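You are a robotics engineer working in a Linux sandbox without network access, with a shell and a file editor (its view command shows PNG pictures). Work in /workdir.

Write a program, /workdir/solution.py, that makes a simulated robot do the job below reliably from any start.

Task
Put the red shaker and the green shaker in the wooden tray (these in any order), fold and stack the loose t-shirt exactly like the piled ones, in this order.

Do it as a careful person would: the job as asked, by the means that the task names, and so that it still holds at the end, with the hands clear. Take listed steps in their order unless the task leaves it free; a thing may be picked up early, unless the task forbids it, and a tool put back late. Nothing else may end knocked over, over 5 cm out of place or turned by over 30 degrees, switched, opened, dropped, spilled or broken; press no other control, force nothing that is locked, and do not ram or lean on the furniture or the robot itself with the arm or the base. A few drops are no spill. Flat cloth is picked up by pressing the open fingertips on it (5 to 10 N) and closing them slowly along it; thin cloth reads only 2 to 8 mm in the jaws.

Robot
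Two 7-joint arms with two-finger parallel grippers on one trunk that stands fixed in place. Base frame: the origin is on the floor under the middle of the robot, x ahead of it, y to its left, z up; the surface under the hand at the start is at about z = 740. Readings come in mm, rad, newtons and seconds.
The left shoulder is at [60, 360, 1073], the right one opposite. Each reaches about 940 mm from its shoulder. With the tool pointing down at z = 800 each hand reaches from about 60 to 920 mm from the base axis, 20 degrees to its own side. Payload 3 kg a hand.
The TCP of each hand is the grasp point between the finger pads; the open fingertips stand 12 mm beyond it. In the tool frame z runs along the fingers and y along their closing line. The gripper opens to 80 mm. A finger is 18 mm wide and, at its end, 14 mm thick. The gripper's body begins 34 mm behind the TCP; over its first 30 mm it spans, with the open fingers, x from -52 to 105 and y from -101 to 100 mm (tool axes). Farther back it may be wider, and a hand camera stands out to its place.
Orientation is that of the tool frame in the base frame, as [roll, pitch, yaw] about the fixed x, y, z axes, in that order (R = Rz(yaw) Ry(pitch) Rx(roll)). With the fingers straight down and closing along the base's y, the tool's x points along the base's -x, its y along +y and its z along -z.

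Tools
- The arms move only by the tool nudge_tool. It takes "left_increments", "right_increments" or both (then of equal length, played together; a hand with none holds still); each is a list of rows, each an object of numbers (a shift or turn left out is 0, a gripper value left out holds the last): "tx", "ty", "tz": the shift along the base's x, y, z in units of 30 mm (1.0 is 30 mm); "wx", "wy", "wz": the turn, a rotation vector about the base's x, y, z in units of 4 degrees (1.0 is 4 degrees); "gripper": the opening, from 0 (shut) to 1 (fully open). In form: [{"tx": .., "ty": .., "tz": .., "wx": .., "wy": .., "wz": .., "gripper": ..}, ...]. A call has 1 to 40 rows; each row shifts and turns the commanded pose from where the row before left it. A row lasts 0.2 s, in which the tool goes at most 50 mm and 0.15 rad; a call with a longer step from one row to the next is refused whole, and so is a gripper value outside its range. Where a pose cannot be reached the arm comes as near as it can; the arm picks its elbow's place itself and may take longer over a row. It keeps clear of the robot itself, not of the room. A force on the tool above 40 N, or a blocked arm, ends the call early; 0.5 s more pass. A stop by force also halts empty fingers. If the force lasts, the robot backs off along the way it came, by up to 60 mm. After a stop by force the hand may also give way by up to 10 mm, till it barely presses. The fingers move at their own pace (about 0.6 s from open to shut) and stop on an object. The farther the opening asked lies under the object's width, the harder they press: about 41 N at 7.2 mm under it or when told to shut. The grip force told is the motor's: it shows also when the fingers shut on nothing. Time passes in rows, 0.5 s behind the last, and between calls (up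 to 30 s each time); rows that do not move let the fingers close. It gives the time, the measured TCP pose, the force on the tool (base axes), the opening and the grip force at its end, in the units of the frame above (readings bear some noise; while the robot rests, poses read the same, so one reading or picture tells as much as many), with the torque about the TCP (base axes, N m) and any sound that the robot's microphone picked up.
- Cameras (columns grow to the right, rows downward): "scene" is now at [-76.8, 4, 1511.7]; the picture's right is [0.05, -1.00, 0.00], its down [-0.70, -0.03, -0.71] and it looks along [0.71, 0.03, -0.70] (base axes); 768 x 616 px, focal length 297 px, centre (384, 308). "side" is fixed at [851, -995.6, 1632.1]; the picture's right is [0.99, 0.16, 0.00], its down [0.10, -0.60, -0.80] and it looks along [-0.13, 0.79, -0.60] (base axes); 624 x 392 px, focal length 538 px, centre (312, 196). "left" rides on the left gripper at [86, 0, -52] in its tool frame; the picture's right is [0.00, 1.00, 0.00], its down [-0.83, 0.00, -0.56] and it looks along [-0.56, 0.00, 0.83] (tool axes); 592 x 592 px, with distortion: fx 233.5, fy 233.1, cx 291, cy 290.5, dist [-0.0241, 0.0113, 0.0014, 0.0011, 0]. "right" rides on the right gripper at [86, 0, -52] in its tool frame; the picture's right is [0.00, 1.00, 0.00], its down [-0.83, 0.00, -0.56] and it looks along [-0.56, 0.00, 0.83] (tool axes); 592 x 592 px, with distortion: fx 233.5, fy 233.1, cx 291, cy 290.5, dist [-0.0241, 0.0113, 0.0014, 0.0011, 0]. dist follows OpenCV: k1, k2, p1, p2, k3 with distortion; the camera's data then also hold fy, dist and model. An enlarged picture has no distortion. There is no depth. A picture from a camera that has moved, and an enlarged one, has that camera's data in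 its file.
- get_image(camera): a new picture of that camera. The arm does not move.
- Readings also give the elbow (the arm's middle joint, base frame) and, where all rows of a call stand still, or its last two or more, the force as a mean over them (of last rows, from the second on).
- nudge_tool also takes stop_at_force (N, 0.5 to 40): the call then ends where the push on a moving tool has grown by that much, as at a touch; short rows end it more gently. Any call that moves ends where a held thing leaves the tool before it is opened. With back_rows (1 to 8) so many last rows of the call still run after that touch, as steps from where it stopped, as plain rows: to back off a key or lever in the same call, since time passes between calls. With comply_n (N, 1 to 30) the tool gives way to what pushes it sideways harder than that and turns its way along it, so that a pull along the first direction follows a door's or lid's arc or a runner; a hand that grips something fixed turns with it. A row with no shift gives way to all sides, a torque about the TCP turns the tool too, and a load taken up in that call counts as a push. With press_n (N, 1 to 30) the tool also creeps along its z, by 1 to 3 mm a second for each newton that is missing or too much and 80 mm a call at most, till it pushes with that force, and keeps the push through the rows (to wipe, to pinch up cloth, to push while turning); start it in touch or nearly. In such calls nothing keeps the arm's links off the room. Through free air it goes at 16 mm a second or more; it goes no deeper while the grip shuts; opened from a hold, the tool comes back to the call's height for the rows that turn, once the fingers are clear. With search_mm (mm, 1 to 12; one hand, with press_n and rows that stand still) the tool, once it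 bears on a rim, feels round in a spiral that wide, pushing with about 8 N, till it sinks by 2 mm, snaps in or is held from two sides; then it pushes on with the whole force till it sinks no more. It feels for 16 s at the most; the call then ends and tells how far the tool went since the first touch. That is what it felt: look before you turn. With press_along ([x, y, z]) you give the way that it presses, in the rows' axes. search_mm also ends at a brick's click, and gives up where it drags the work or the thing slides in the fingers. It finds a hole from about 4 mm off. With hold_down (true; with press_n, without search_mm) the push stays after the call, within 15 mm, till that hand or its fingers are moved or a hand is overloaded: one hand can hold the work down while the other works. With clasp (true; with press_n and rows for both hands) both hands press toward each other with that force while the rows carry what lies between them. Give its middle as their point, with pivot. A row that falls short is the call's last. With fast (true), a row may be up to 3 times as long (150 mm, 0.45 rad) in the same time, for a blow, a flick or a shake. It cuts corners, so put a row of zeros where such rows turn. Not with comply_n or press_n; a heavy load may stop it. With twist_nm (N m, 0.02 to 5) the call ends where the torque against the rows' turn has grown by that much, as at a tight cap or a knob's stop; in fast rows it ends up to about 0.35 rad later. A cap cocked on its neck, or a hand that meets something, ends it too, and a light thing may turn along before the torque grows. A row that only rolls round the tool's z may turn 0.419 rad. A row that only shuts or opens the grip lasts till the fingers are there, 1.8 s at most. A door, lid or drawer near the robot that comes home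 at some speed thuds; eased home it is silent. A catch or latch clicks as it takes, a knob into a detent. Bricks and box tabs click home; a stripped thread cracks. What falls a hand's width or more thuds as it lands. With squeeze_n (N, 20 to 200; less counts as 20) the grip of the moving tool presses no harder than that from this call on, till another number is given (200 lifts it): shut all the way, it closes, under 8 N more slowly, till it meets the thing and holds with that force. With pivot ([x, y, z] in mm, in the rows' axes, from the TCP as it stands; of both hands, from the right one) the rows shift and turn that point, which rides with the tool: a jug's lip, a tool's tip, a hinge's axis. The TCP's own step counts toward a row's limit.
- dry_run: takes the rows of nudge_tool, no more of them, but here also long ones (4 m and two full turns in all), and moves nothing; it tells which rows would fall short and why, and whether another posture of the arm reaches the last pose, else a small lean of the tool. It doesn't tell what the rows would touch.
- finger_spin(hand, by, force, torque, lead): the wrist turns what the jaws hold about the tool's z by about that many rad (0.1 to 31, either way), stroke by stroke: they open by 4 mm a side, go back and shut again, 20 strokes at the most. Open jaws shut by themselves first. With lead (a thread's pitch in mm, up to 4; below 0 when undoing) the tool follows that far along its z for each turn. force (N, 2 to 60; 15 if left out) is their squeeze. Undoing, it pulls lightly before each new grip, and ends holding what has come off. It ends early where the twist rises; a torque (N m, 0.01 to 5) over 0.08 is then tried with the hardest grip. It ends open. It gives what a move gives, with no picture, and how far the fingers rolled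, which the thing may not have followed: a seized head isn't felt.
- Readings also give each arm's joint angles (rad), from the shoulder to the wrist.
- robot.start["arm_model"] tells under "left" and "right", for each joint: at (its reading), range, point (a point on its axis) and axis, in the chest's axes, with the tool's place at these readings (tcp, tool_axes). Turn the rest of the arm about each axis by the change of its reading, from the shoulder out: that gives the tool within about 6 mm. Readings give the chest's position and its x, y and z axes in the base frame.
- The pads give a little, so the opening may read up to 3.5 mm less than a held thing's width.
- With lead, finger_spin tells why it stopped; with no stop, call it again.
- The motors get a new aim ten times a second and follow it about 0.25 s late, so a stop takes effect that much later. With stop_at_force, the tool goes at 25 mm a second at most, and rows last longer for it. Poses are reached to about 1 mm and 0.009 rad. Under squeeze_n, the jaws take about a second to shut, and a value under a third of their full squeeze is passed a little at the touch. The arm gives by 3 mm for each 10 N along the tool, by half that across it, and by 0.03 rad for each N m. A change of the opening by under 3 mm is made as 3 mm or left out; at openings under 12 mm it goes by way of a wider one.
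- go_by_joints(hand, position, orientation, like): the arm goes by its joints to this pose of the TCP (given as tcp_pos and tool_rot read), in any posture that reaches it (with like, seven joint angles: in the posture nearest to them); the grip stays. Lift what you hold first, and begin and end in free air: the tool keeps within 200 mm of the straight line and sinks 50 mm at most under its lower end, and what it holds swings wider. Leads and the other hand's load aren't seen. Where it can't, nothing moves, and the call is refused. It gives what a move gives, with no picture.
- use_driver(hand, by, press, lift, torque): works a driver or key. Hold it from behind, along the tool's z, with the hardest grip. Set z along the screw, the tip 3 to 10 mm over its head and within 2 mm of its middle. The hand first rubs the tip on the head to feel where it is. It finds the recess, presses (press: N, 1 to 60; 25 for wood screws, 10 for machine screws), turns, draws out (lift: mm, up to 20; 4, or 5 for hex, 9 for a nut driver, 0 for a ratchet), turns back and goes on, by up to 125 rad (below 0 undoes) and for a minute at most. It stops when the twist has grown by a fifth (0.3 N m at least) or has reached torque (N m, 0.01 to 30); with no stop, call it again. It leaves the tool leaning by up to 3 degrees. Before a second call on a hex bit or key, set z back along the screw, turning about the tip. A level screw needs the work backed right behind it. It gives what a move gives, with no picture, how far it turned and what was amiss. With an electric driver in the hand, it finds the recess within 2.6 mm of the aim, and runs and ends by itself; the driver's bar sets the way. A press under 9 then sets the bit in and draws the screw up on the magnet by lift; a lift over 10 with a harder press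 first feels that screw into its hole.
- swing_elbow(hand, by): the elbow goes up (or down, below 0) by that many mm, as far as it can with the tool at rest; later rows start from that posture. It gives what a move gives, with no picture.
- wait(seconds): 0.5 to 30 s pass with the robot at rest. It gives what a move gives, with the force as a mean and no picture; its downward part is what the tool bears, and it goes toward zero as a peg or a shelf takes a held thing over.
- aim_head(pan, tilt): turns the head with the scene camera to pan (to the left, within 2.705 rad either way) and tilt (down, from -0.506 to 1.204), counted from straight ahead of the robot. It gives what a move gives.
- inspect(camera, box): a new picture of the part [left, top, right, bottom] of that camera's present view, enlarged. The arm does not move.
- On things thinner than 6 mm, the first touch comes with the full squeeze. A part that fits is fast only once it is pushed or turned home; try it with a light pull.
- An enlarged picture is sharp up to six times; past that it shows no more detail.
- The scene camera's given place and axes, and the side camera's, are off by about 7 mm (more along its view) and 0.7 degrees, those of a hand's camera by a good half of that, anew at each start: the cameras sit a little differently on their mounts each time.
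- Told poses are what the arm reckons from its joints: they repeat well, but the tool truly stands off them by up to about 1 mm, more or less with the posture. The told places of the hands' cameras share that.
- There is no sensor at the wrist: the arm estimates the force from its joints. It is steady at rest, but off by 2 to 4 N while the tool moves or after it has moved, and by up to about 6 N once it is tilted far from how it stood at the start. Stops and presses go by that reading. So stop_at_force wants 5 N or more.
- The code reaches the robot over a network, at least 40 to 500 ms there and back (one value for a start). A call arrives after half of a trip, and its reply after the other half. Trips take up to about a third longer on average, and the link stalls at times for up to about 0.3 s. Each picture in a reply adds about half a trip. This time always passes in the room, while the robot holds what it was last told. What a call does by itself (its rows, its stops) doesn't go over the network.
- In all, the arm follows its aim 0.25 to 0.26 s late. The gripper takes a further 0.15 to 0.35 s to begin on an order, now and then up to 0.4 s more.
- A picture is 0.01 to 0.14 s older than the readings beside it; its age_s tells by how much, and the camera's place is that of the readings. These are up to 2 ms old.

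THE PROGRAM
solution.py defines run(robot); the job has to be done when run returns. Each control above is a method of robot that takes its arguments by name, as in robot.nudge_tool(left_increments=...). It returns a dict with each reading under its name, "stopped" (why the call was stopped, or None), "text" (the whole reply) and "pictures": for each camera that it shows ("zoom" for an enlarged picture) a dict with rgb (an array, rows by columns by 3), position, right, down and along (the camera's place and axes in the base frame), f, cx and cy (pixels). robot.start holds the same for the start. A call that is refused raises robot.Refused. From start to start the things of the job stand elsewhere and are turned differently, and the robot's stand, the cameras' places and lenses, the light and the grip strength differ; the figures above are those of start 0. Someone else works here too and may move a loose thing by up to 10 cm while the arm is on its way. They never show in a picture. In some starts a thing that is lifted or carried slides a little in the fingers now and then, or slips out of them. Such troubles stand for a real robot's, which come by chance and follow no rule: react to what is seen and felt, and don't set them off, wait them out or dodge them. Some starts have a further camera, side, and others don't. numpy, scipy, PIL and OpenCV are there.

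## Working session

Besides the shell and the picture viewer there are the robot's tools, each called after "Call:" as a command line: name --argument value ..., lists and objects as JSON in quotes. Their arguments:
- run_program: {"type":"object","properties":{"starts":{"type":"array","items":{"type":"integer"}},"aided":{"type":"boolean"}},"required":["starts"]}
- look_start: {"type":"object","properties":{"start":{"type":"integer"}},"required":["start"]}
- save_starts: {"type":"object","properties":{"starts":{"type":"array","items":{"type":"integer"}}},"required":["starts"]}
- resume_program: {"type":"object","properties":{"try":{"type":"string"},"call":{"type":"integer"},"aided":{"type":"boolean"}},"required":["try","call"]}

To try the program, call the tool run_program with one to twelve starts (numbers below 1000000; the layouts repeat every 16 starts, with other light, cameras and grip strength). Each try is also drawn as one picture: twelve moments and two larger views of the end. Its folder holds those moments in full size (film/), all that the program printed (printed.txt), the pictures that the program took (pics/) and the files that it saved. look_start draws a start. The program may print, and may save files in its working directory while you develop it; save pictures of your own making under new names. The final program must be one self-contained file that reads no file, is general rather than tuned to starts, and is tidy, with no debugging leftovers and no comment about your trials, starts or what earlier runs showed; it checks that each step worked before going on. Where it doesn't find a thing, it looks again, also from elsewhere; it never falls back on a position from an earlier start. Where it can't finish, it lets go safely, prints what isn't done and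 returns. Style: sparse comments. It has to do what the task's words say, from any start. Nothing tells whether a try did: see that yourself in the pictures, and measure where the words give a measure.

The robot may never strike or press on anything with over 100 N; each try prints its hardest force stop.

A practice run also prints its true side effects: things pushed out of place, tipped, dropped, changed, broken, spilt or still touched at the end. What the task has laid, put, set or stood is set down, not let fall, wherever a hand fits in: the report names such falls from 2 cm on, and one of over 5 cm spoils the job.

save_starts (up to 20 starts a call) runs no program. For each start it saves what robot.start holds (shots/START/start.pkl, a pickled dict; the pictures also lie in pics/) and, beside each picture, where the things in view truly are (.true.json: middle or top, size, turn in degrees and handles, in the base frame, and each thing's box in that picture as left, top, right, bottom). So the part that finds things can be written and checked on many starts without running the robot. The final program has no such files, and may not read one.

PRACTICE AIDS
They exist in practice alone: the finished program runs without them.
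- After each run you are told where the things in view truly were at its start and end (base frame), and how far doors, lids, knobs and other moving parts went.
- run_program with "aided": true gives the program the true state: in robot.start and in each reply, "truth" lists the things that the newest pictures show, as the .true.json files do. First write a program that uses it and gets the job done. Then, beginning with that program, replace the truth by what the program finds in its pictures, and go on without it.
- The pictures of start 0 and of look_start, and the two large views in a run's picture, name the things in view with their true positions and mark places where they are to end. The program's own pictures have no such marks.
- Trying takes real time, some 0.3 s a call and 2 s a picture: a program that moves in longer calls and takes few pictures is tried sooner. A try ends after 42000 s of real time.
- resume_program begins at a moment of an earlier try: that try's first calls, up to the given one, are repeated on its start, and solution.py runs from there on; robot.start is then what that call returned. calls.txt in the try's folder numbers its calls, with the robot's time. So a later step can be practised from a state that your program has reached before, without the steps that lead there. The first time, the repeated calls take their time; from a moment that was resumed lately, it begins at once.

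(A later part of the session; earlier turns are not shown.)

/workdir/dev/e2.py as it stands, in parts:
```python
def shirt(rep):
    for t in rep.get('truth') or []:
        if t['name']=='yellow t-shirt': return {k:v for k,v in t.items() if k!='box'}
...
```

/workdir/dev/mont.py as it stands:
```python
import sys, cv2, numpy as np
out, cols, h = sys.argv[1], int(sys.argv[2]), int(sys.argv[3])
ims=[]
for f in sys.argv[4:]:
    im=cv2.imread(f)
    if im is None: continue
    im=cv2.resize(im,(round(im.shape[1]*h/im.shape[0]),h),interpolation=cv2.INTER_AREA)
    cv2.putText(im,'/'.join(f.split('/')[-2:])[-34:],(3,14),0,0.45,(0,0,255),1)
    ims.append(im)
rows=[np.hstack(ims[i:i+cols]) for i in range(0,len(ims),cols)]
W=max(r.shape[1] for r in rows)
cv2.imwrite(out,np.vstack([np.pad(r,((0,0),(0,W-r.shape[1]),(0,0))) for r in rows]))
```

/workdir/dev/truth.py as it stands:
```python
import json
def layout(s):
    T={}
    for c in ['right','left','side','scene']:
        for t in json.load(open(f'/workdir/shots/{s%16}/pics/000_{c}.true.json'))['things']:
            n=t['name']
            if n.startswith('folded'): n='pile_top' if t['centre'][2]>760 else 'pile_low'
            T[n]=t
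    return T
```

```bash
cd /workdir; mkdir -p src; cat > src/a_core.py <<'EOF'
"""Puts two egg shakers in a tray, then spreads, folds and stacks a t-shirt."""
import math
import pickle, time  # DEV

import cv2
import numpy as np
from scipy import ndimage, optimize
from scipy.spatial.transform import Rotation

HANDS = ('left', 'right')
SIDE = {'left': 1.0, 'right': -1.0}
OTHER = {'left': 'right', 'right': 'left'}
FINGERTIP = 12.0
FULL_OPENING = 80.0
ROW_TIME, ROW_SHIFT, ROW_TURN = 0.2, 48.0, 0.145
ARM_LENGTH, HAND_LENGTH, WRIST_OFFSET = 719.0, 207.0, 88.0


class Trouble(Exception):
    """A step did not work out."""


def unit(v):
    v = np.asarray(v, float)
    return v / max(np.linalg.norm(v), 1e-9)


def heading(angle):
    return np.array([math.cos(angle), math.sin(angle)])


def angle_of(v):
    return math.atan2(v[1], v[0])


def leftward(v):
    return np.array([-v[1], v[0]])


def wrap(angle, period=2 * math.pi):
    return (angle + period / 2) % period - period / 2


def pose(xy, z, yaw=0.0, lean=(0.0, 0.0)):
    """Fingers down, closing along y turned by yaw, then leant so that they point towards lean (rad)."""
    return np.array([xy[0], xy[1], z, yaw, lean[0], lean[1]], float)


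def shifted(p, xy=(0.0, 0.0), z=0.0):
    return p + np.array([xy[0], xy[1], z, 0.0, 0.0, 0.0])


def rotation(p):
    return (Rotation.from_rotvec([p[5], -p[4], 0.0]) * Rotation.from_euler('z', p[3])
            * Rotation.from_euler('y', math.pi))


# ---------------------------------------------------------------- arms

class Arms:
    """Plays paths of poses on both arms and keeps track of what they were told."""

    def __init__(self, robot):
        self.robot = robot
        self.state = dict(robot.start)
        chest = np.array(self.state['chest position'])
        self.shoulder = {h: chest + np.array(robot.start['arm_model'][h]['point'][0]) for h in HANDS}
        self.aim = {h: self.measured(h, 0.0) for h in HANDS}

    def note(self, reply):
        self.state.update(reply)
        return reply

    def opening(self, hand):
        return self.state[hand + '_opening']

    def force(self, hand):
        return np.array(self.state[hand + '_wrist_force'])

    def measured(self, hand, near_yaw):
        turn = Rotation.from_euler('xyz', self.state[hand + '_tool_rot'])
        along = turn.apply([0, 0, 1])
        lean = unit(along[:2]) * math.acos(np.clip(-along[2], -1, 1))
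        upright = Rotation.from_rotvec([lean[1], -lean[0], 0.0]).inv() * turn
        yaw = near_yaw + wrap(angle_of(upright.apply([-1, 0, 0])) - near_yaw)
        tcp = self.state[hand + '_tcp_pos']
        return pose(tcp, tcp[2], yaw, lean)

    def bearing(self, hand, xy):
        return angle_of(np.asarray(xy[:2]) - self.shoulder[hand][:2])

    def slack(self, hand, p):
        """By how many mm the arm is longer than it needs to be for this pose."""
        along = rotation(p).apply([0, 0, 1])
        back = self.shoulder[hand] - (p[:3] - HAND_LENGTH * along)
        wrist = back - WRIST_OFFSET * unit(back - (back @ along) * along)
        return ARM_LENGTH - np.linalg.norm(wrist)

    def yaw_near(self, hand, xy, yaw, wanted, period=math.pi):
        """The yaw equal to the given one (modulo period) that the wrist allows, nearest to the wanted."""
        middle = self.bearing(hand, xy) - SIDE[hand] * 0.785
        options = [middle + wrap(yaw - middle, period) + k * period for k in (-1, 0, 1)]
        return min(options, key=lambda y: abs(y - wanted) + 100 * max(0.0, abs(y - middle) - 2.6))

    def play(self, *steps, **options):
        """A step holds poses under 'left' and 'right', openings (mm) under 'grip', a 'speed' or 'rows'."""
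        used = [h for h in HANDS if any(h in s or h in s.get('grip', ()) for s in steps)]
        stretch = 3 if options.get('fast') else 1
        rows, aims = {h: [] for h in used}, {h: [self.aim[h]] for h in used}
        for step in steps:
            start = {h: aims[h][-1] for h in used}
            goal = {h: step.get(h, start[h]) for h in used}
            shift = max(np.linalg.norm(goal[h][:3] - start[h][:3]) for h in used)
            turn = max(abs(goal[h][3] - start[h][3]) ** 2 + np.sum((goal[h][4:] - start[h][4:]) ** 2)
                       for h in used) ** 0.5
            per_row = min(ROW_SHIFT * stretch, step.get('speed', math.inf) * ROW_TIME)
            count = max(step.get('rows', 1), math.ceil(shift / per_row), math.ceil(turn / (ROW_TURN * stretch)))
            while max(self.row_turn(start[h], goal[h], count) for h in used) > ROW_TURN * stretch + 0.003:
                count += 1
            for h in used:
                for k in range(1, count + 1):
                    p = start[h] + (goal[h] - start[h]) * k / count
                    row = self.row(aims[h][-1], p)
                    if k == 1 and h in step.get('grip', ()):
                        row['gripper'] = min(1.0, step['grip'][h] / FULL_OPENING)
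                    rows[h].append(row)
                    aims[h].append(p)
        total = len(rows[used[0]])
        for first in range(0, total, 40):
            last = min(total, first + 40)
            reply = self.note(self.robot.nudge_tool(
                **{h + '_increments': rows[h][first:last] for h in used}, **options))
            for h in used:
                told, found = aims[h][last], self.measured(h, aims[h][last][3])
                astray = reply['stopped'] or h + ' hand out of reach' in reply['text']
                self.aim[h] = found if astray else told
                if astray or np.abs(told - found)[:3].max() > 3: log(h, 'told', told, 'found', found - told, reply['stopped'], [l for l in reply['text'].split('\n') if 'reach' in l])  # DEV
            if reply['stopped']:
                break
        return reply['stopped']

    @staticmethod
    def row(a, b):
        turn = np.degrees((rotation(b) * rotation(a).inv()).as_rotvec()) / 4
        values = [*((b[:3] - a[:3]) / 30), *turn]
        return {k: float(v) for k, v in zip(('tx', 'ty', 'tz', 'wx', 'wy', 'wz'), values) if abs(v) > 1e-7}

    @staticmethod
    def row_turn(a, b, count):
        turns = [rotation(a + (b - a) * k / count) for k in range(count + 1)]
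        return max((q * p.inv()).magnitude() for p, q in zip(turns, turns[1:]))

    def picture(self, camera, box=None):
        if box is None:
            reply = self.robot.get_image(camera=camera)
        else:
            reply = self.robot.inspect(camera=camera, box=[int(round(v)) for v in box])
        data = self.note(reply)['pictures'][camera if box is None else 'zoom']
        keep(self, data)  # DEV
        return Picture(data)


# ---------------------------------------------------------------- pictures

class Picture:
    """A camera picture with its geometry and its colours, balanced on the grey things in it."""

    def __init__(self, data):
        self.rgb = np.asarray(data['rgb'])
        self.origin = np.array(data['position'], float)
        self.axes = np.array([data['right'], data['down'], data['along']], float)
        self.focal = np.array([data['f'], data.get('fy', data['f'])], float)
        self.centre = np.array([data['cx'], data['cy']], float)
        self.dist = np.array(data.get('dist', [0.0] * 5), float)
        self.size = np.array(self.rgb.shape[1::-1])
        level = np.log(cv2.GaussianBlur(self.rgb.astype(np.float32), (0, 0), 0.8) + 6)
        warm, blueless = level[..., 0] - level[..., 1], level[..., 1] - level[..., 2]
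        grey = (np.hypot(warm, blueless) < 0.22) & (self.rgb.max(2) < 235) & (self.rgb.min(2) > 30)
        if grey.sum() > 500:
            warm, blueless = warm - np.median(warm[grey]), blueless - np.median(blueless[grey])
        self.warm, self.blueless, self.light = warm, blueless, level.mean(2)

    def colour(self, name):
        a, b = self.warm, self.blueless
        if name == 'red':
            return (a > 0.55) & (b < 0.5 * a - 0.05)
        if name == 'green':
            return (a < -0.25) & (b > 0.15)
        if name == 'yellow':
            bright = self.rgb[..., 1] > 200
            return (b > np.where(bright, 0.25, 0.55)) & (a > -0.1) & (a < 0.75 * b)
        if name == 'brown':
            return (a > 0.16) & (a < 0.8) & (b > 0.04) & (b < 1.3 * a + 0.1)
        return np.hypot(a, b) < 0.17

    def bend(self, q):
        k1, k2, p1, p2, k3 = self.dist
        x, y = q[..., 0], q[..., 1]
        r = np.minimum(x * x + y * y, 4.0)
        k = 1 + r * (k1 + r * (k2 + r * k3))
        return np.stack([x * k + 2 * p1 * x * y + p2 * (r + 2 * x * x),
                         y * k + p1 * (r + 2 * y * y) + 2 * p2 * x * y], -1)

    def project(self, points):
        local = (np.asarray(points, float) - self.origin) @ self.axes.T
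        return self.bend(local[..., :2] / np.maximum(local[..., 2:], 1e-3)) * self.focal + self.centre

    def rays(self, pixels):
        bent = (np.asarray(pixels, float) - self.centre) / self.focal
        q = bent.copy()
        for _ in range(5):
            q += bent - self.bend(q)
        return np.concatenate([q, np.ones_like(q[..., :1])], -1) @ self.axes

    def on_level(self, pixels, z):
        rays = self.rays(pixels)
        reach = (z - self.origin[2]) / np.minimum(rays[..., 2:], -1e-3)
        return self.origin[:2] + rays[..., :2] * reach

    def onto_level(self, points, z):
        """Where points in space seem to lie on the level z."""
        away = np.asarray(points, float) - self.origin
        return self.origin[:2] + away[..., :2] * (z - self.origin[2]) / away[..., 2:]

    def box_round(self, points):
        pixels = self.project(points)
        return [*np.clip(pixels.min(0), 0, self.size - 9), *np.clip(pixels.max(0), 8, self.size - 1)]

    def blobs(self, mask, z, least=20):
        """The outlines of a mask's patches, in the picture and on the level z."""
        mask = cv2.morphologyEx(mask.astype(np.uint8), cv2.MORPH_OPEN, np.ones((3, 3), np.uint8))
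        found = cv2.findContours(mask, cv2.RETR_EXTERNAL, cv2.CHAIN_APPROX_NONE)[0]
        return [Blob(self, c[:, 0], z) for c in found if cv2.contourArea(c) >= least]


class Blob:
    def __init__(self, picture, pixels, z):
        self.picture, self.pixels, self.z = picture, pixels, z
        self.outline = picture.on_level(pixels, z)
        points = self.outline.astype(np.float32)
        moments = cv2.moments(points)
        self.area = max(abs(moments['m00']), 1e-6)
        self.centre = np.array([moments['m10'], moments['m01']]) / (moments['m00'] or 1e-6)
        self.solidity = self.area / max(cv2.contourArea(cv2.convexHull(points)), 1e-6)
        self.whole = bool(pixels.min() > 0 and (pixels.max(0) < picture.size - 1).all())

    def filled(self):
        mask = np.zeros(self.picture.rgb.shape[:2], np.uint8)
        return cv2.fillPoly(mask, [self.pixels], 1)

    def share_inside(self, mask):
        return mask[self.filled() > 0].mean()

    def share_around(self, mask):
        inner = cv2.dilate(self.filled(), np.ones((7, 7), np.uint8))
        return mask[cv2.dilate(inner, np.ones((7, 7), np.uint8)) > inner].mean()

    def fit(self, model, guess):
        """Fits the hull of model(parameters), points in space, to the outline; gives them and the misfit."""
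        ways = np.array([heading(a) for a in np.linspace(0, 2 * math.pi, 48, endpoint=False)])
        seen = (self.outline @ ways.T).max(0)

        def misfit(parameters):
            return (self.picture.onto_level(model(parameters), self.z) @ ways.T).max(0) - seen

        result = optimize.least_squares(misfit, guess, loss='soft_l1', f_scale=1.5, max_nfev=40)
        return result.x, float(np.sqrt(np.mean(result.fun ** 2)))


def placed(local, xy, angle, z=0.0):
    """Points given along and across a direction, put at xy."""
    local = np.asarray(local, float)
    world = local.copy()
    world[..., :2] = xy + local[..., :1] * heading(angle) + local[..., 1:2] * leftward(heading(angle))
    world[..., 2:] += z
    return world


def relative(points, xy, angle):
    away = np.asarray(points, float)[..., :2] - xy
    return np.stack([away @ heading(angle), away @ leftward(heading(angle))], -1)

EOF
cat > src/b_shakers.py <<'EOF'

# ---------------------------------------------------------------- shakers

EGG_RADIUS, EGG_HALF_LENGTH, EGG_GRIP_ABOVE = 21.0, 27.5, 4.0
TRAY_HEIGHT, TRAY_WALL = 35.0, 5.0
BALL = np.array([[math.cos(a), math.sin(a) * math.cos(b), math.sin(a) * math.sin(b)]
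                 for a in np.linspace(0, math.pi, 17) for b in np.linspace(0, 2 * math.pi, 24, endpoint=False)])


def find_egg(picture, colour, table, near=None):
    """The patch of that colour which has a shaker's size and does not lie on cloth."""
    best, best_cost = None, 1.0
    yellow = picture.colour('yellow')
    for blob in picture.blobs(picture.colour(colour), table + EGG_RADIUS):
        slant = -unit(np.append(blob.centre, blob.z) - picture.origin)[2]
        size = blob.area * slant / (math.pi * EGG_RADIUS * (EGG_RADIUS + EGG_HALF_LENGTH) / 2)
        if not (0.3 < size < 1.6 and blob.whole and slant > 0.4) or blob.share_around(yellow) > 0.5:
            continue
        on_table = blob.share_around(picture.colour('grey') | picture.colour('brown') | yellow)
        cost = abs(math.log(size)) * 0.6 + 2 * (1 - blob.solidity) + (1 - on_table)
        if near is not None:
            cost += max(0.0, np.linalg.norm(blob.centre - near) - 130) / 200
        if cost < best_cost:
            best, best_cost = blob, cost
    return best


def fit_egg(blob):
    """The middle of a lying egg's thickest part and the direction of its long axis."""
    def model(v):
        points = BALL * [EGG_HALF_LENGTH, EGG_RADIUS, EGG_RADIUS] * v[3]
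        points[:, 0] += v[4] * (np.abs(points[:, 0]) / EGG_HALF_LENGTH - 1)
        return placed(points, v[:2], v[2], blob.z)

    v, _ = min((blob.fit(model, [*blob.centre, a, 1.0, 0.0]) for a in (0.0, 1.05, 2.1)), key=lambda r: r[1])
    return v[:2] - 0.5 * np.clip(v[4], -4, 4) * heading(v[2]), v[2]


class Tray:
    def __init__(self, blob, table):
        corner = 14.0
        arcs = np.array([heading(a) for a in np.linspace(0.01, 2 * math.pi + 0.01, 32, endpoint=False)])

        def model(v):
            rings = [np.sign(arcs) * (v[3:5] - corner - inset) + corner * arcs for inset in (0.0, 4.0)]
            points = [np.column_stack([r, np.full(len(r), z)]) for r, z in zip(rings, (TRAY_HEIGHT, 0.0))]
            return placed(np.vstack(points), v[:2], v[2], table)

        centre, sides, degrees = cv2.minAreaRect(blob.outline.astype(np.float32))
        v, self.misfit = blob.fit(model, [*centre, math.radians(degrees), sides[0] / 2, sides[1] / 2])
        self.centre, self.angle, self.half = v[:2], v[2], v[3:5]
        if self.half[0] < self.half[1]:
            self.angle, self.half = self.angle + math.pi / 2, self.half[::-1]

    def room(self, points):
        """How far points lie inside the walls."""
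        return (self.half - TRAY_WALL - np.abs(relative(points, self.centre, self.angle))).min(-1)


def find_tray(picture, table, near=None):
    grey, brown = picture.colour('grey'), picture.colour('brown')
    mask = brown | picture.colour('red') | picture.colour('green')
    mask = cv2.morphologyEx(mask.astype(np.uint8), cv2.MORPH_CLOSE, np.ones((5, 5), np.uint8))
    trays = []
    for blob in picture.blobs(mask, table + TRAY_HEIGHT, least=100):
        if not (9000 < blob.area < 36000 and blob.solidity > 0.8 and blob.whole):
            continue
        if near is not None and np.linalg.norm(blob.centre - near) > 220:
            continue
        if blob.share_inside(brown) > 0.45 and blob.share_around(grey) > 0.55:
            trays.append(Tray(blob, table))
    trays = [t for t in trays if t.misfit < 5 and t.half[1] > 35]
    return min(trays, key=lambda t: t.misfit, default=None)


def egg_release(arms, hand, tray, table, other):
    """The reachable pose that leaves the egg and the fingers most room from the walls and the other egg."""
    ring = np.array([heading(a) for a in np.linspace(0, 2 * math.pi, 16, endpoint=False)])
    fingers = [(u, s * v) for u in (-13, 0, 13) for v in (24, 41) for s in (-1, 1)]
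    footprint = np.vstack([ring * [EGG_HALF_LENGTH, EGG_RADIUS], fingers])
    grid = np.stack(np.meshgrid(np.arange(-48, 49, 3.0), np.arange(-30, 31, 3.0)), -1).reshape(-1, 2)
    spots = placed(grid, tray.centre, tray.angle)
    outward = arms.bearing(hand, tray.centre)
    options = []
    for way in outward + np.radians(np.arange(-90, 91, 7.5)):
        points = spots[:, None] + placed(footprint, np.zeros(2), way)
        room = tray.room(points).min(1)
        if other is None:
            score = np.minimum(room, 5) + 0.12 * np.abs(grid[:, 0]) + 0.06 * (spots - tray.centre) @ heading(outward)
        else:
            apart = np.linalg.norm(points - other, axis=-1).min(1) - EGG_RADIUS - 3
            score = np.minimum(np.minimum(room, 6), 0.5 * apart + 2) + 0.02 * (room + apart)
        for lean in np.radians([0, 15, 25, 30, 35]):
            resting = TRAY_WALL + math.hypot(EGG_RADIUS * math.cos(lean), EGG_HALF_LENGTH * math.sin(lean))
            over_rim = TRAY_HEIGHT + 3 - 34 * math.cos(lean) + 52 * math.sin(lean)
            z = table + max(resting + 2 + EGG_GRIP_ABOVE * math.cos(lean), over_rim)
            yaw = way - SIDE[hand] * math.pi
            middle = pose(tray.centre - EGG_GRIP_ABOVE * math.sin(lean) * heading(way), z, yaw, lean * heading(way))
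            slack = arms.slack(hand, middle) - (spots - tray.centre) @ heading(outward)
            value = np.where(slack > 4, score - 3 * lean - 0.5 * abs(way - outward), -np.inf)
            if abs(way - outward) > 1.2 or SIDE[hand] * (outward - way) < 0.4:
                best = int(value.argmax())
                if SIDE[hand] * (outward - way) > 0.4:
                    if lean > 0:
                        continue
                    middle[3] = way
                options.append((value[best], shifted(middle, spots[best] - tray.centre)))
    return max(options, key=lambda o: o[0])

EOF
cat > src/z_dev.py <<'EOF'
np.set_printoptions(precision=2, suppress=True, linewidth=200)  # DEV
LOG = []  # DEV
CLOCK = [None, time.time(), 0]  # DEV
def log(*a):  # DEV
    t = CLOCK[0].state['t'] if CLOCK[0] else 0  # DEV
    with open('log.txt', 'a') as f: print('[%.1f|%d]' % (t, time.time() - CLOCK[1]), *a, file=f)  # DEV
def keep(arms, data):  # DEV
    CLOCK[2] += 1  # DEV
    name = 'p%02d' % CLOCK[2]  # DEV
    cv2.imwrite(name + '.jpg', data['rgb'][..., ::-1], [cv2.IMWRITE_JPEG_QUALITY, 90])  # DEV
    pickle.dump((data, {k: v for k, v in arms.state.items() if k not in ('pictures', 'text', 'arm_model')}), open(name + '.pkl', 'wb'))  # DEV
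    log(name, truth_shirt(arms))  # DEV
def truth_shirt(arms):  # DEV
    for t in arms.state.get('truth') or []:  # DEV
        if t['name'] == 'yellow t-shirt': return {k: (np.array(v).astype(int).tolist() if k != 'lies_open' else v) for k, v in t.items() if k in ('own_corners', 'neck', 'lies_open', 'top_z')}  # DEV
EOF
cat > dev/t_sh.py <<'EOF'
import sys,pickle; sys.path.insert(0,'dev')
exec(open('src/a_core.py').read()+open('src/b_shakers.py').read()+open('src/z_dev.py').read())
from truth import layout
class R: pass
for s in range(16,28):
    T=layout(s); out=[]
    for n in ('s1','s2','r1','r2'):
        P=Picture(pickle.load(open(f'runs/004_start{s}/{n}.pkl','rb'))[0]); o=n+':'
        for c in ('red','green'):
            b=find_egg(P,c,740); t=T[c+' shaker']
            if b is None: o+=' -'; continue
            xy,a=fit_egg(b); o+=' (%d,%d,%d°)'%(*(xy-t['centre'][:2]),math.degrees(wrap(a-math.radians(t['yaw']),math.pi)))
        tr=find_tray(P,740); t=T['shaker tray']
        o+=' T-' if tr is None else ' T(%d,%d,%d° %dx%d)'%(*(tr.centre-t['top'][:2]),math.degrees(wrap(tr.angle-math.radians(t['yaw']),math.pi)),*(2*tr.half))
        out.append(o)
    print(s,' | '.join(out))
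r=R(); r.start=pickle.load(open('shots/0/start.pkl','rb')); arms=Arms(r)
for s in range(16):
    t=layout(s)['shaker tray']; tr=Tray.__new__(Tray); tr.centre=np.array(t['top'][:2]); tr.angle=math.radians(t['yaw']); tr.half=np.array([75.,55])
    v,p=egg_release(arms,'right',tr,740,None); v2,p2=egg_release(arms,'right',tr,740,p[:2]+p[4:]*15)
    print(s,round(v,1),relative(p[:2],tr.centre,tr.angle).round(),p[2:],round(v2,1),relative(p2[:2],tr.centre,tr.angle).round(),p2[2:])
EOF
time python3 dev/t_sh.py
```

```text
16 s1: (0,3,-7°) (-1,2,11°) T(-1,4,-2° 143x104) | s2: (1,1,1°) (-4,1,5°) T(-3,3,0° 145x107) | r1: - (-3,-7,-3°) T(-6,-5,0° 145x108) | r2: - (-4,-6,0°) T(-6,-3,0° 143x108)
17 s1: (-4,-12,-6°) (-3,-10,-1°) T(-4,-5,0° 146x102) | s2: (-4,-13,-1°) (-3,-11,1°) T(-6,-6,0° 146x104) | r1: - - T(-4,-1,0° 140x102) | r2: (8,-9,-1°) (0,-4,2°) T-
18 s1: (7,-5,-13°) (11,-5,1°) T(17,-5,2° 146x108) | s2: (7,-5,-3°) (9,-6,2°) T(16,-6,0° 148x109) | r1: - - T(-5,0,0° 146x108) | r2: - (-2,-2,3°) T(-3,3,0° 145x108)
19 s1: (23,-8,-10°) (23,-11,2°) T(29,-12,-1° 144x104) | s2: (22,-10,4°) (22,-12,4°) T(27,-12,0° 149x109) | r1: - - T(1,2,0° 148x111) | r2: (5,1,4°) (3,0,2°) T-
20 s1: (-8,-1,6°) (-13,-2,0°) T(-20,2,-3° 145x106) | s2: (-10,-2,4°) (-15,-2,1°) T(-24,3,-1° 146x104) | r1: - (4,-8,-3°) T(-3,-1,0° 142x105) | r2: - (0,-4,1°) T-
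21 s1: (2,2,-5°) (3,5,5°) T(2,5,1° 146x105) | s2: (2,0,-1°) (3,6,-3°) T(2,3,0° 147x105) | r1: - (3,1,0°) T(-2,-3,0° 145x109) | r2: (2,-5,1°) (1,1,-6°) T-
22 s1: (-21,16,9°) (-16,11,3°) T(-22,22,0° 139x100) | s2: (-23,13,8°) (-17,11,2°) T(-25,20,0° 144x102) | r1: (-12,2,-9°) - T(-9,3,0° 149x110) | r2: (-9,2,16°) (-9,1,1°) T(-5,2,1° 146x105)
23 s1: (5,11,-43°) (8,13,-1°) T(10,14,0° 143x102) | s2: (4,12,0°) (6,13,0°) T(9,14,0° 145x106) | r1: (-6,0,-2°) - T(-5,0,0° 146x109) | r2: (-8,0,-7°) (-6,2,1°) T(1,4,6° 146x97)
24 s1: (-12,5,18°) (-13,6,0°) T(-13,6,-1° 145x105) | s2: (-13,4,9°) (-14,5,2°) T(-14,5,-1° 147x105) | r1: - - T(-7,-2,0° 147x109) | r2: (-7,-4,0°) (-9,-2,0°) T-
25 s1: (-9,-4,5°) (-8,-5,2°) T(-11,-1,-1° 148x100) | s2: (-10,-5,5°) (-8,-6,4°) T(-12,-3,-1° 150x103) | r1: - - T(0,0,0° 145x105) | r2: (0,-1,6°) (2,-3,3°) T-
26 s1: (12,5,-3°) (16,1,-8°) T(15,1,0° 147x106) | s2: (12,4,-5°) (14,1,4°) T(13,1,0° 148x107) | r1: - - T(-8,1,0° 139x104) | r2: (0,0,-2°) (0,1,2°) T(-19,5,0° 139x98)
27 s1: (-2,-15,-1°) (4,-16,0°) T(0,-15,0° 146x104) | s2: (-1,-15,1°) (4,-17,4°) T(-1,-17,0° 147x105) | r1: - - T(-7,-3,0° 146x109) | r2: (-8,-4,5°) (-3,-5,5°) T-
0 6.3 [20.  4.] [779.97   3.41   0.59   0.16] 3.2 [-22. -20.] [772.93   3.27   0.43   0.06]
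1 8.2 [-31.  -1.] [779.97   3.68   0.53   0.31] 5.6 [28. -1.] [772.36   3.54   0.24   0.1 ]
2 9.4 [-34.  -1.] [772.93   3.8    0.35   0.27] 5.7 [28. -1.] [772.36   3.54   0.24   0.1 ]
3 9.1 [36. -0.] [772.     2.18   0.     0.  ] 6.1 [-27.   0.] [772.     2.45   0.     0.  ]
4 8.7 [36.  0.] [772.     1.84   0.     0.  ] 6.0 [-36.  -0.] [772.     1.84   0.     0.  ]
5 7.7 [-26.   5.] [772.93   3.86   0.33   0.29] 5.4 [25. -7.] [772.36   3.73   0.22   0.15]
6 6.2 [38. -1.] [772.93   3.73   0.36   0.24] -0.8 [31.  2.] [772.93   3.46   0.41   0.14]
7 7.7 [24. 11.] [772.36   3.43   0.25   0.07] 4.7 [-21. -19.] [772.36   3.17   0.26   0.01]
8 6.7 [-21.  13.] [779.97   3.38   0.59   0.14] 4.9 [ 21. -17.] [772.93   3.51   0.41   0.16]
9 4.9 [ 24. -14.] [779.97   3.17   0.61   0.02] -2.2 [ 24. -14.] [779.97   3.17   0.61   0.02]
10 7.3 [-21.  16.] [774.56   3.28   0.52   0.07] 5.5 [ 21. -16.] [772.36   3.28   0.26   0.04]
11 7.4 [-24.  10.] [772.93   3.32   0.43   0.08] 4.8 [ 21. -19.] [772.36   3.58   0.24   0.11]
12 6.4 [23. -2.] [779.97   3.15   0.61   0.  ] 4.2 [-32.  -1.] [779.97   2.76   0.57  -0.23]
13 9.5 [-36.   3.] [772.     1.23   0.     0.  ] 6.1 [24. -6.] [772.     3.45   0.     0.  ]
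14 7.8 [-24.  14.] [772.36   3.46   0.25   0.08] 5.0 [ 21. -16.] [772.36   3.72   0.22   0.14]
15 9.3 [-36.   3.] [772.     1.42   0.     0.  ] 5.9 [36.  0.] [772.     1.42   0.     0.  ]
real	0m8.450s
user	0m8.239s
sys	0m0.236s
```

```bash
cd /workdir; cat > dev/e4.py <<'EOF'
def run(robot):
    arms = Arms(robot); CLOCK[0] = arms
    park = {h: pose((330, 600 * SIDE[h]), 1120) for h in HANDS}
    arms.play(park)
    P = arms.picture('scene')
    ys = sorted(P.blobs(P.colour('yellow'), 770, 200), key=lambda b: -b.area)[:2]
    ys.sort(key=lambda b: b.centre[1])
    mid = (ys[0].centre + ys[1].centre) / 2
    arms.note(robot.aim_head(pan=math.atan2(mid[1] + 100, mid[0] + 100), tilt=0.8))
    P = arms.picture('scene')
    arms.picture('scene', P.box_round([[mid[0] + dx, mid[1] + dy, 740] for dx in (-200, 380) for dy in (-400, 480)]))
    for dx, dy, z, yaw, lean in ((-90, 250, 990, 0, (0, 0)), (-30, 240, 950, -1.4, (0, 0.35)), (30, 260, 1000, -2.8, (0.3, 0)), (-110, 230, 1010, -0.7, (-0.35, 0))):
        arms.play({h: pose(mid + [dx, dy * SIDE[h]], z, yaw * SIDE[h], (lean[0], lean[1] * SIDE[h])) for h in HANDS}, {'rows': 1})
        for h in HANDS: arms.picture(h)
    for h in HANDS:
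        xy = mid + [-110, 0 if h == 'right' else 330]
        arms.play({h: pose(xy, 1000), OTHER[h]: park[OTHER[h]]})
EOF
cat src/a_core.py src/b_shakers.py src/z_dev.py dev/e4.py > solution.py
```

```text
(no output)
```

Call:
run_program --starts '[19,20,22,27,29,31]'

```text
start 19: the program ran to its end; ended at 32 s after 19 calls; force stops 0; side effects: none; picture: runs/005_start19/film.png
truly, at the start (base frame, mm): red shaker middle [497.0, -142.0, 760.0], turned 154.0 degrees; shaker tray top [826.0, -291.0, 745.0], turned -76.0 degrees; green shaker middle [594.0, -185.0, 760.0], turned 96.0 degrees; yellow t-shirt middle [594.0, -25.0, 766.0], its own corners (two of the hem, then the upper outer ends) [[611.0, -33.0, 741.0], [582.0, 27.0, 741.0], [563.0, 65.0, 745.0], [653.0, -103.0, 741.0]], the middle of its top edge [603.0, 90.0, 741.0], 24% lying open; folded yellow t-shirt middle [546.0, -405.0, 771.0], turned -89.0 degrees; folded yellow t-shirt middle [556.0, -401.0, 750.0], turned -91.0 degrees; pickup ring middle [575.0, -585.0, 744.0], turned -90.0 degrees; pickup ring middle [575.0, -670.0, 744.0], turned -90.0 degrees; gold pickup middle [710.0, -585.0, 752.0], turned -90.0 degrees; tension nut middle [549.0, 448.0, 818.0], turned -90.0 degrees
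truly, at the end (base frame, mm): red shaker middle [497.0, -142.0, 760.0], turned 154.0 degrees; shaker tray top [826.0, -291.0, 745.0], turned -76.0 degrees; green shaker middle [594.0, -185.0, 760.0], turned 96.0 degrees; yellow t-shirt middle [594.0, -25.0, 766.0], its own corners (two of the hem, then the upper outer ends) [[611.0, -33.0, 741.0], [582.0, 27.0, 741.0], [563.0, 65.0, 745.0], [653.0, -103.0, 741.0]], the middle of its top edge [603.0, 90.0, 741.0], 24% lying open; folded yellow t-shirt middle [546.0, -405.0, 771.0], turned -89.0 degrees; folded yellow t-shirt middle [556.0, -401.0, 750.0], turned -91.0 degrees; tension nut middle [549.0, 448.0, 818.0], turned -90.0 degrees; drum hoop middle [610.0, 535.0, 806.0], turned -90.0 degrees; mesh head middle [599.0, 535.0, 800.0], turned -90.0 degrees; wooden tray middle [826.0, -291.0, 757.0], turned -76.0 degrees; scrap tray middle [524.0, 735.0, 755.0], turned -90.0 degrees

start 20: the program ran to its end; ended at 35 s after 19 calls; force stops 0; side effects: none; picture: runs/005_start20/film.png
truly, at the start (base frame, mm): red shaker middle [440.0, -247.0, 760.0], turned 49.0 degrees; shaker tray top [828.0, -458.0, 745.0], turned -97.0 degrees; green shaker middle [636.0, -346.0, 760.0], turned 76.0 degrees; yellow t-shirt middle [580.0, -176.0, 766.0], its own corners (two of the hem, then the upper outer ends) [[599.0, -180.0, 741.0], [555.0, -129.0, 741.0], [527.0, -98.0, 745.0], [659.0, -236.0, 741.0]], the middle of its top edge [558.0, -63.0, 741.0], 24% lying open; folded yellow t-shirt middle [506.0, -555.0, 771.0], turned -89.0 degrees; folded yellow t-shirt middle [516.0, -551.0, 750.0], turned -92.0 degrees; tension nut middle [499.0, 299.0, 818.0], turned -90.0 degrees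; pickup ring middle [525.0, -735.0, 744.0], turned -90.0 degrees; gold pickup middle [660.0, -735.0, 752.0], turned -90.0 degrees
truly, at the end (base frame, mm): red shaker middle [440.0, -247.0, 760.0], turned 49.0 degrees; shaker tray top [828.0, -458.0, 745.0], turned -97.0 degrees; green shaker middle [636.0, -346.0, 760.0], turned 76.0 degrees; yellow t-shirt middle [580.0, -176.0, 766.0], its own corners (two of the hem, then the upper outer ends) [[599.0, -180.0, 741.0], [555.0, -129.0, 741.0], [527.0, -98.0, 745.0], [659.0, -236.0, 741.0]], the middle of its top edge [558.0, -63.0, 741.0], 24% lying open; folded yellow t-shirt middle [506.0, -555.0, 771.0], turned -89.0 degrees; folded yellow t-shirt middle [516.0, -551.0, 750.0], turned -92.0 degrees; scrap tray middle [474.0, 585.0, 755.0], turned -90.0 degrees; drum hoop middle [560.0, 385.0, 806.0], turned -90.0 degrees; mesh head middle [549.0, 385.0, 800.0], turned -90.0 degrees

start 22: the program ran to its end; ended at 30 s after 19 calls; force stops 0; side effects: none; picture: runs/005_start22/film.png
truly, at the start (base frame, mm): red shaker middle [771.0, 68.0, 760.0], turned 60.0 degrees; shaker tray top [897.0, -81.0, 745.0], turned -123.0 degrees; green shaker middle [571.0, 43.0, 760.0], turned 69.0 degrees; yellow t-shirt middle [722.0, 197.0, 766.0], its own corners (two of the hem, then the upper outer ends) [[740.0, 190.0, 741.0], [706.0, 248.0, 741.0], [684.0, 284.0, 745.0], [788.0, 123.0, 741.0]], the middle of its top edge [722.0, 312.0, 741.0], 24% lying open; folded yellow t-shirt middle [599.0, -158.0, 771.0], turned -85.0 degrees; folded yellow t-shirt middle [611.0, -151.0, 750.0], turned -88.0 degrees; pickup ring middle [625.0, -335.0, 744.0], turned -90.0 degrees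; pickup ring middle [625.0, -420.0, 744.0], turned -90.0 degrees; tension nut middle [599.0, 698.0, 818.0], turned -90.0 degrees; gold pickup middle [760.0, -335.0, 752.0], turned -90.0 degrees
truly, at the end (base frame, mm): red shaker middle [771.0, 68.0, 760.0], turned 60.0 degrees; shaker tray top [897.0, -81.0, 745.0], turned -123.0 degrees; green shaker middle [571.0, 43.0, 760.0], turned 69.0 degrees; yellow t-shirt middle [722.0, 197.0, 766.0], its own corners (two of the hem, then the upper outer ends) [[740.0, 190.0, 741.0], [706.0, 248.0, 741.0], [684.0, 284.0, 745.0], [788.0, 123.0, 741.0]], the middle of its top edge [722.0, 312.0, 741.0], 24% lying open; folded yellow t-shirt middle [599.0, -158.0, 771.0], turned -85.0 degrees; folded yellow t-shirt middle [611.0, -151.0, 750.0], turned -88.0 degrees; tension nut middle [599.0, 698.0, 818.0], turned -90.0 degrees

start 27: the program ran to its end; ended at 27 s after 19 calls; force stops 0; side effects: none; picture: runs/005_start27/film.png
truly, at the start (base frame, mm): red shaker middle [626.0, 65.0, 760.0], turned 14.0 degrees; shaker tray top [872.0, -105.0, 745.0], turned -80.0 degrees; green shaker middle [570.0, 212.0, 760.0], turned 118.0 degrees; yellow t-shirt middle [762.0, 241.0, 766.0], its own corners (two of the hem, then the upper outer ends) [[778.0, 232.0, 741.0], [754.0, 294.0, 741.0], [738.0, 333.0, 745.0], [815.0, 158.0, 741.0]], the middle of its top edge [779.0, 355.0, 741.0], 24% lying open; folded yellow t-shirt middle [599.0, -105.0, 771.0], turned -85.0 degrees; folded yellow t-shirt middle [611.0, -98.0, 750.0], turned -87.0 degrees; pickup ring middle [625.0, -285.0, 744.0], turned -90.0 degrees
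truly, at the end (base frame, mm): red shaker middle [626.0, 65.0, 760.0], turned 14.0 degrees; shaker tray top [872.0, -105.0, 745.0], turned -80.0 degrees; green shaker middle [570.0, 212.0, 760.0], turned 118.0 degrees; yellow t-shirt middle [762.0, 241.0, 766.0], its own corners (two of the hem, then the upper outer ends) [[778.0, 232.0, 741.0], [754.0, 294.0, 741.0], [738.0, 333.0, 745.0], [815.0, 158.0, 741.0]], the middle of its top edge [779.0, 355.0, 741.0], 24% lying open; folded yellow t-shirt middle [599.0, -105.0, 771.0], turned -85.0 degrees; folded yellow t-shirt middle [611.0, -98.0, 750.0], turned -87.0 degrees; tension nut middle [599.0, 748.0, 818.0], turned -90.0 degrees; wooden tray middle [872.0, -105.0, 757.0], turned -80.0 degrees; pickup ring middle [625.0, -285.0, 744.0], turned -90.0 degrees

start 29: the program ran to its end; ended at 29 s after 19 calls; force stops 0; side effects: none; picture: runs/005_start29/film.png
truly, at the start (base frame, mm): red shaker middle [475.0, -177.0, 760.0], turned 157.0 degrees; shaker tray top [761.0, -417.0, 745.0], turned -113.0 degrees; green shaker middle [648.0, -272.0, 760.0], turned -179.0 degrees; yellow t-shirt middle [596.0, -41.0, 766.0], its own corners (two of the hem, then the upper outer ends) [[612.0, -49.0, 741.0], [585.0, 12.0, 741.0], [567.0, 50.0, 745.0], [654.0, -120.0, 741.0]], the middle of its top edge [607.0, 74.0, 741.0], 24% lying open; folded yellow t-shirt middle [499.0, -447.0, 771.0], turned -94.0 degrees; folded yellow t-shirt middle [509.0, -448.0, 750.0], turned -97.0 degrees; tension nut middle [499.0, 399.0, 818.0], turned -90.0 degrees; pickup ring middle [525.0, -635.0, 744.0], turned -90.0 degrees
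truly, at the end (base frame, mm): red shaker middle [475.0, -177.0, 760.0], turned 157.0 degrees; shaker tray top [761.0, -417.0, 745.0], turned -113.0 degrees; green shaker middle [648.0, -272.0, 760.0], turned -179.0 degrees; yellow t-shirt middle [596.0, -41.0, 766.0], its own corners (two of the hem, then the upper outer ends) [[612.0, -49.0, 741.0], [585.0, 12.0, 741.0], [567.0, 50.0, 745.0], [654.0, -120.0, 741.0]], the middle of its top edge [607.0, 74.0, 741.0], 24% lying open; folded yellow t-shirt middle [499.0, -447.0, 771.0], turned -94.0 degrees; folded yellow t-shirt middle [509.0, -448.0, 750.0], turned -97.0 degrees; tension nut middle [499.0, 399.0, 818.0], turned -90.0 degrees; drum hoop middle [560.0, 485.0, 806.0], turned -90.0 degrees; mesh head middle [549.0, 485.0, 800.0], turned -90.0 degrees; scrap tray middle [474.0, 685.0, 755.0], turned -90.0 degrees; wooden tray middle [761.0, -417.0, 757.0], turned -113.0 degrees

start 31: the program ran to its end; ended at 26 s after 19 calls; force stops 0; side effects: none; picture: runs/005_start31/film.png
truly, at the start (base frame, mm): red shaker middle [491.0, -185.0, 760.0], turned -65.0 degrees; shaker tray top [801.0, -275.0, 745.0], turned -95.0 degrees; green shaker middle [412.0, -153.0, 760.0], turned 4.0 degrees; yellow t-shirt middle [540.0, 32.0, 766.0], its own corners (two of the hem, then the upper outer ends) [[558.0, 26.0, 741.0], [521.0, 82.0, 741.0], [497.0, 116.0, 745.0], [610.0, -38.0, 741.0]], the middle of its top edge [533.0, 146.0, 741.0], 24% lying open; folded yellow t-shirt middle [451.0, -403.0, 771.0], turned -84.0 degrees; folded yellow t-shirt middle [463.0, -394.0, 750.0], turned -87.0 degrees; pickup ring middle [475.0, -585.0, 744.0], turned -90.0 degrees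; gold pickup middle [610.0, -585.0, 752.0], turned -90.0 degrees; pickup ring middle [475.0, -670.0, 744.0], turned -90.0 degrees; black pickup middle [610.0, -670.0, 752.0], turned -90.0 degrees; wooden tray middle [801.0, -275.0, 757.0], turned -95.0 degrees
truly, at the end (base frame, mm): red shaker middle [491.0, -185.0, 760.0], turned -65.0 degrees; shaker tray top [801.0, -275.0, 745.0], turned -95.0 degrees; green shaker middle [412.0, -153.0, 760.0], turned 4.0 degrees; yellow t-shirt middle [540.0, 32.0, 766.0], its own corners (two of the hem, then the upper outer ends) [[558.0, 26.0, 741.0], [521.0, 82.0, 741.0], [497.0, 116.0, 745.0], [610.0, -38.0, 741.0]], the middle of its top edge [533.0, 146.0, 741.0], 24% lying open; folded yellow t-shirt middle [451.0, -403.0, 771.0], turned -84.0 degrees; folded yellow t-shirt middle [463.0, -394.0, 750.0], turned -87.0 degrees; tension nut middle [449.0, 449.0, 818.0], turned -90.0 degrees; drum hoop middle [510.0, 535.0, 806.0], turned -90.0 degrees; mesh head middle [499.0, 535.0, 800.0], turned -90.0 degrees; scrap tray middle [424.0, 735.0, 755.0], turned -90.0 degrees
```

```bash
cd /workdir; grep -h told runs/005*/log.txt | cut -c1-220; python3 dev/mont.py tmp/m.png 4 330 runs/005_start22/p{04,06,08,10,05,07,09,11}.jpg
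```

```text
(no output)
```

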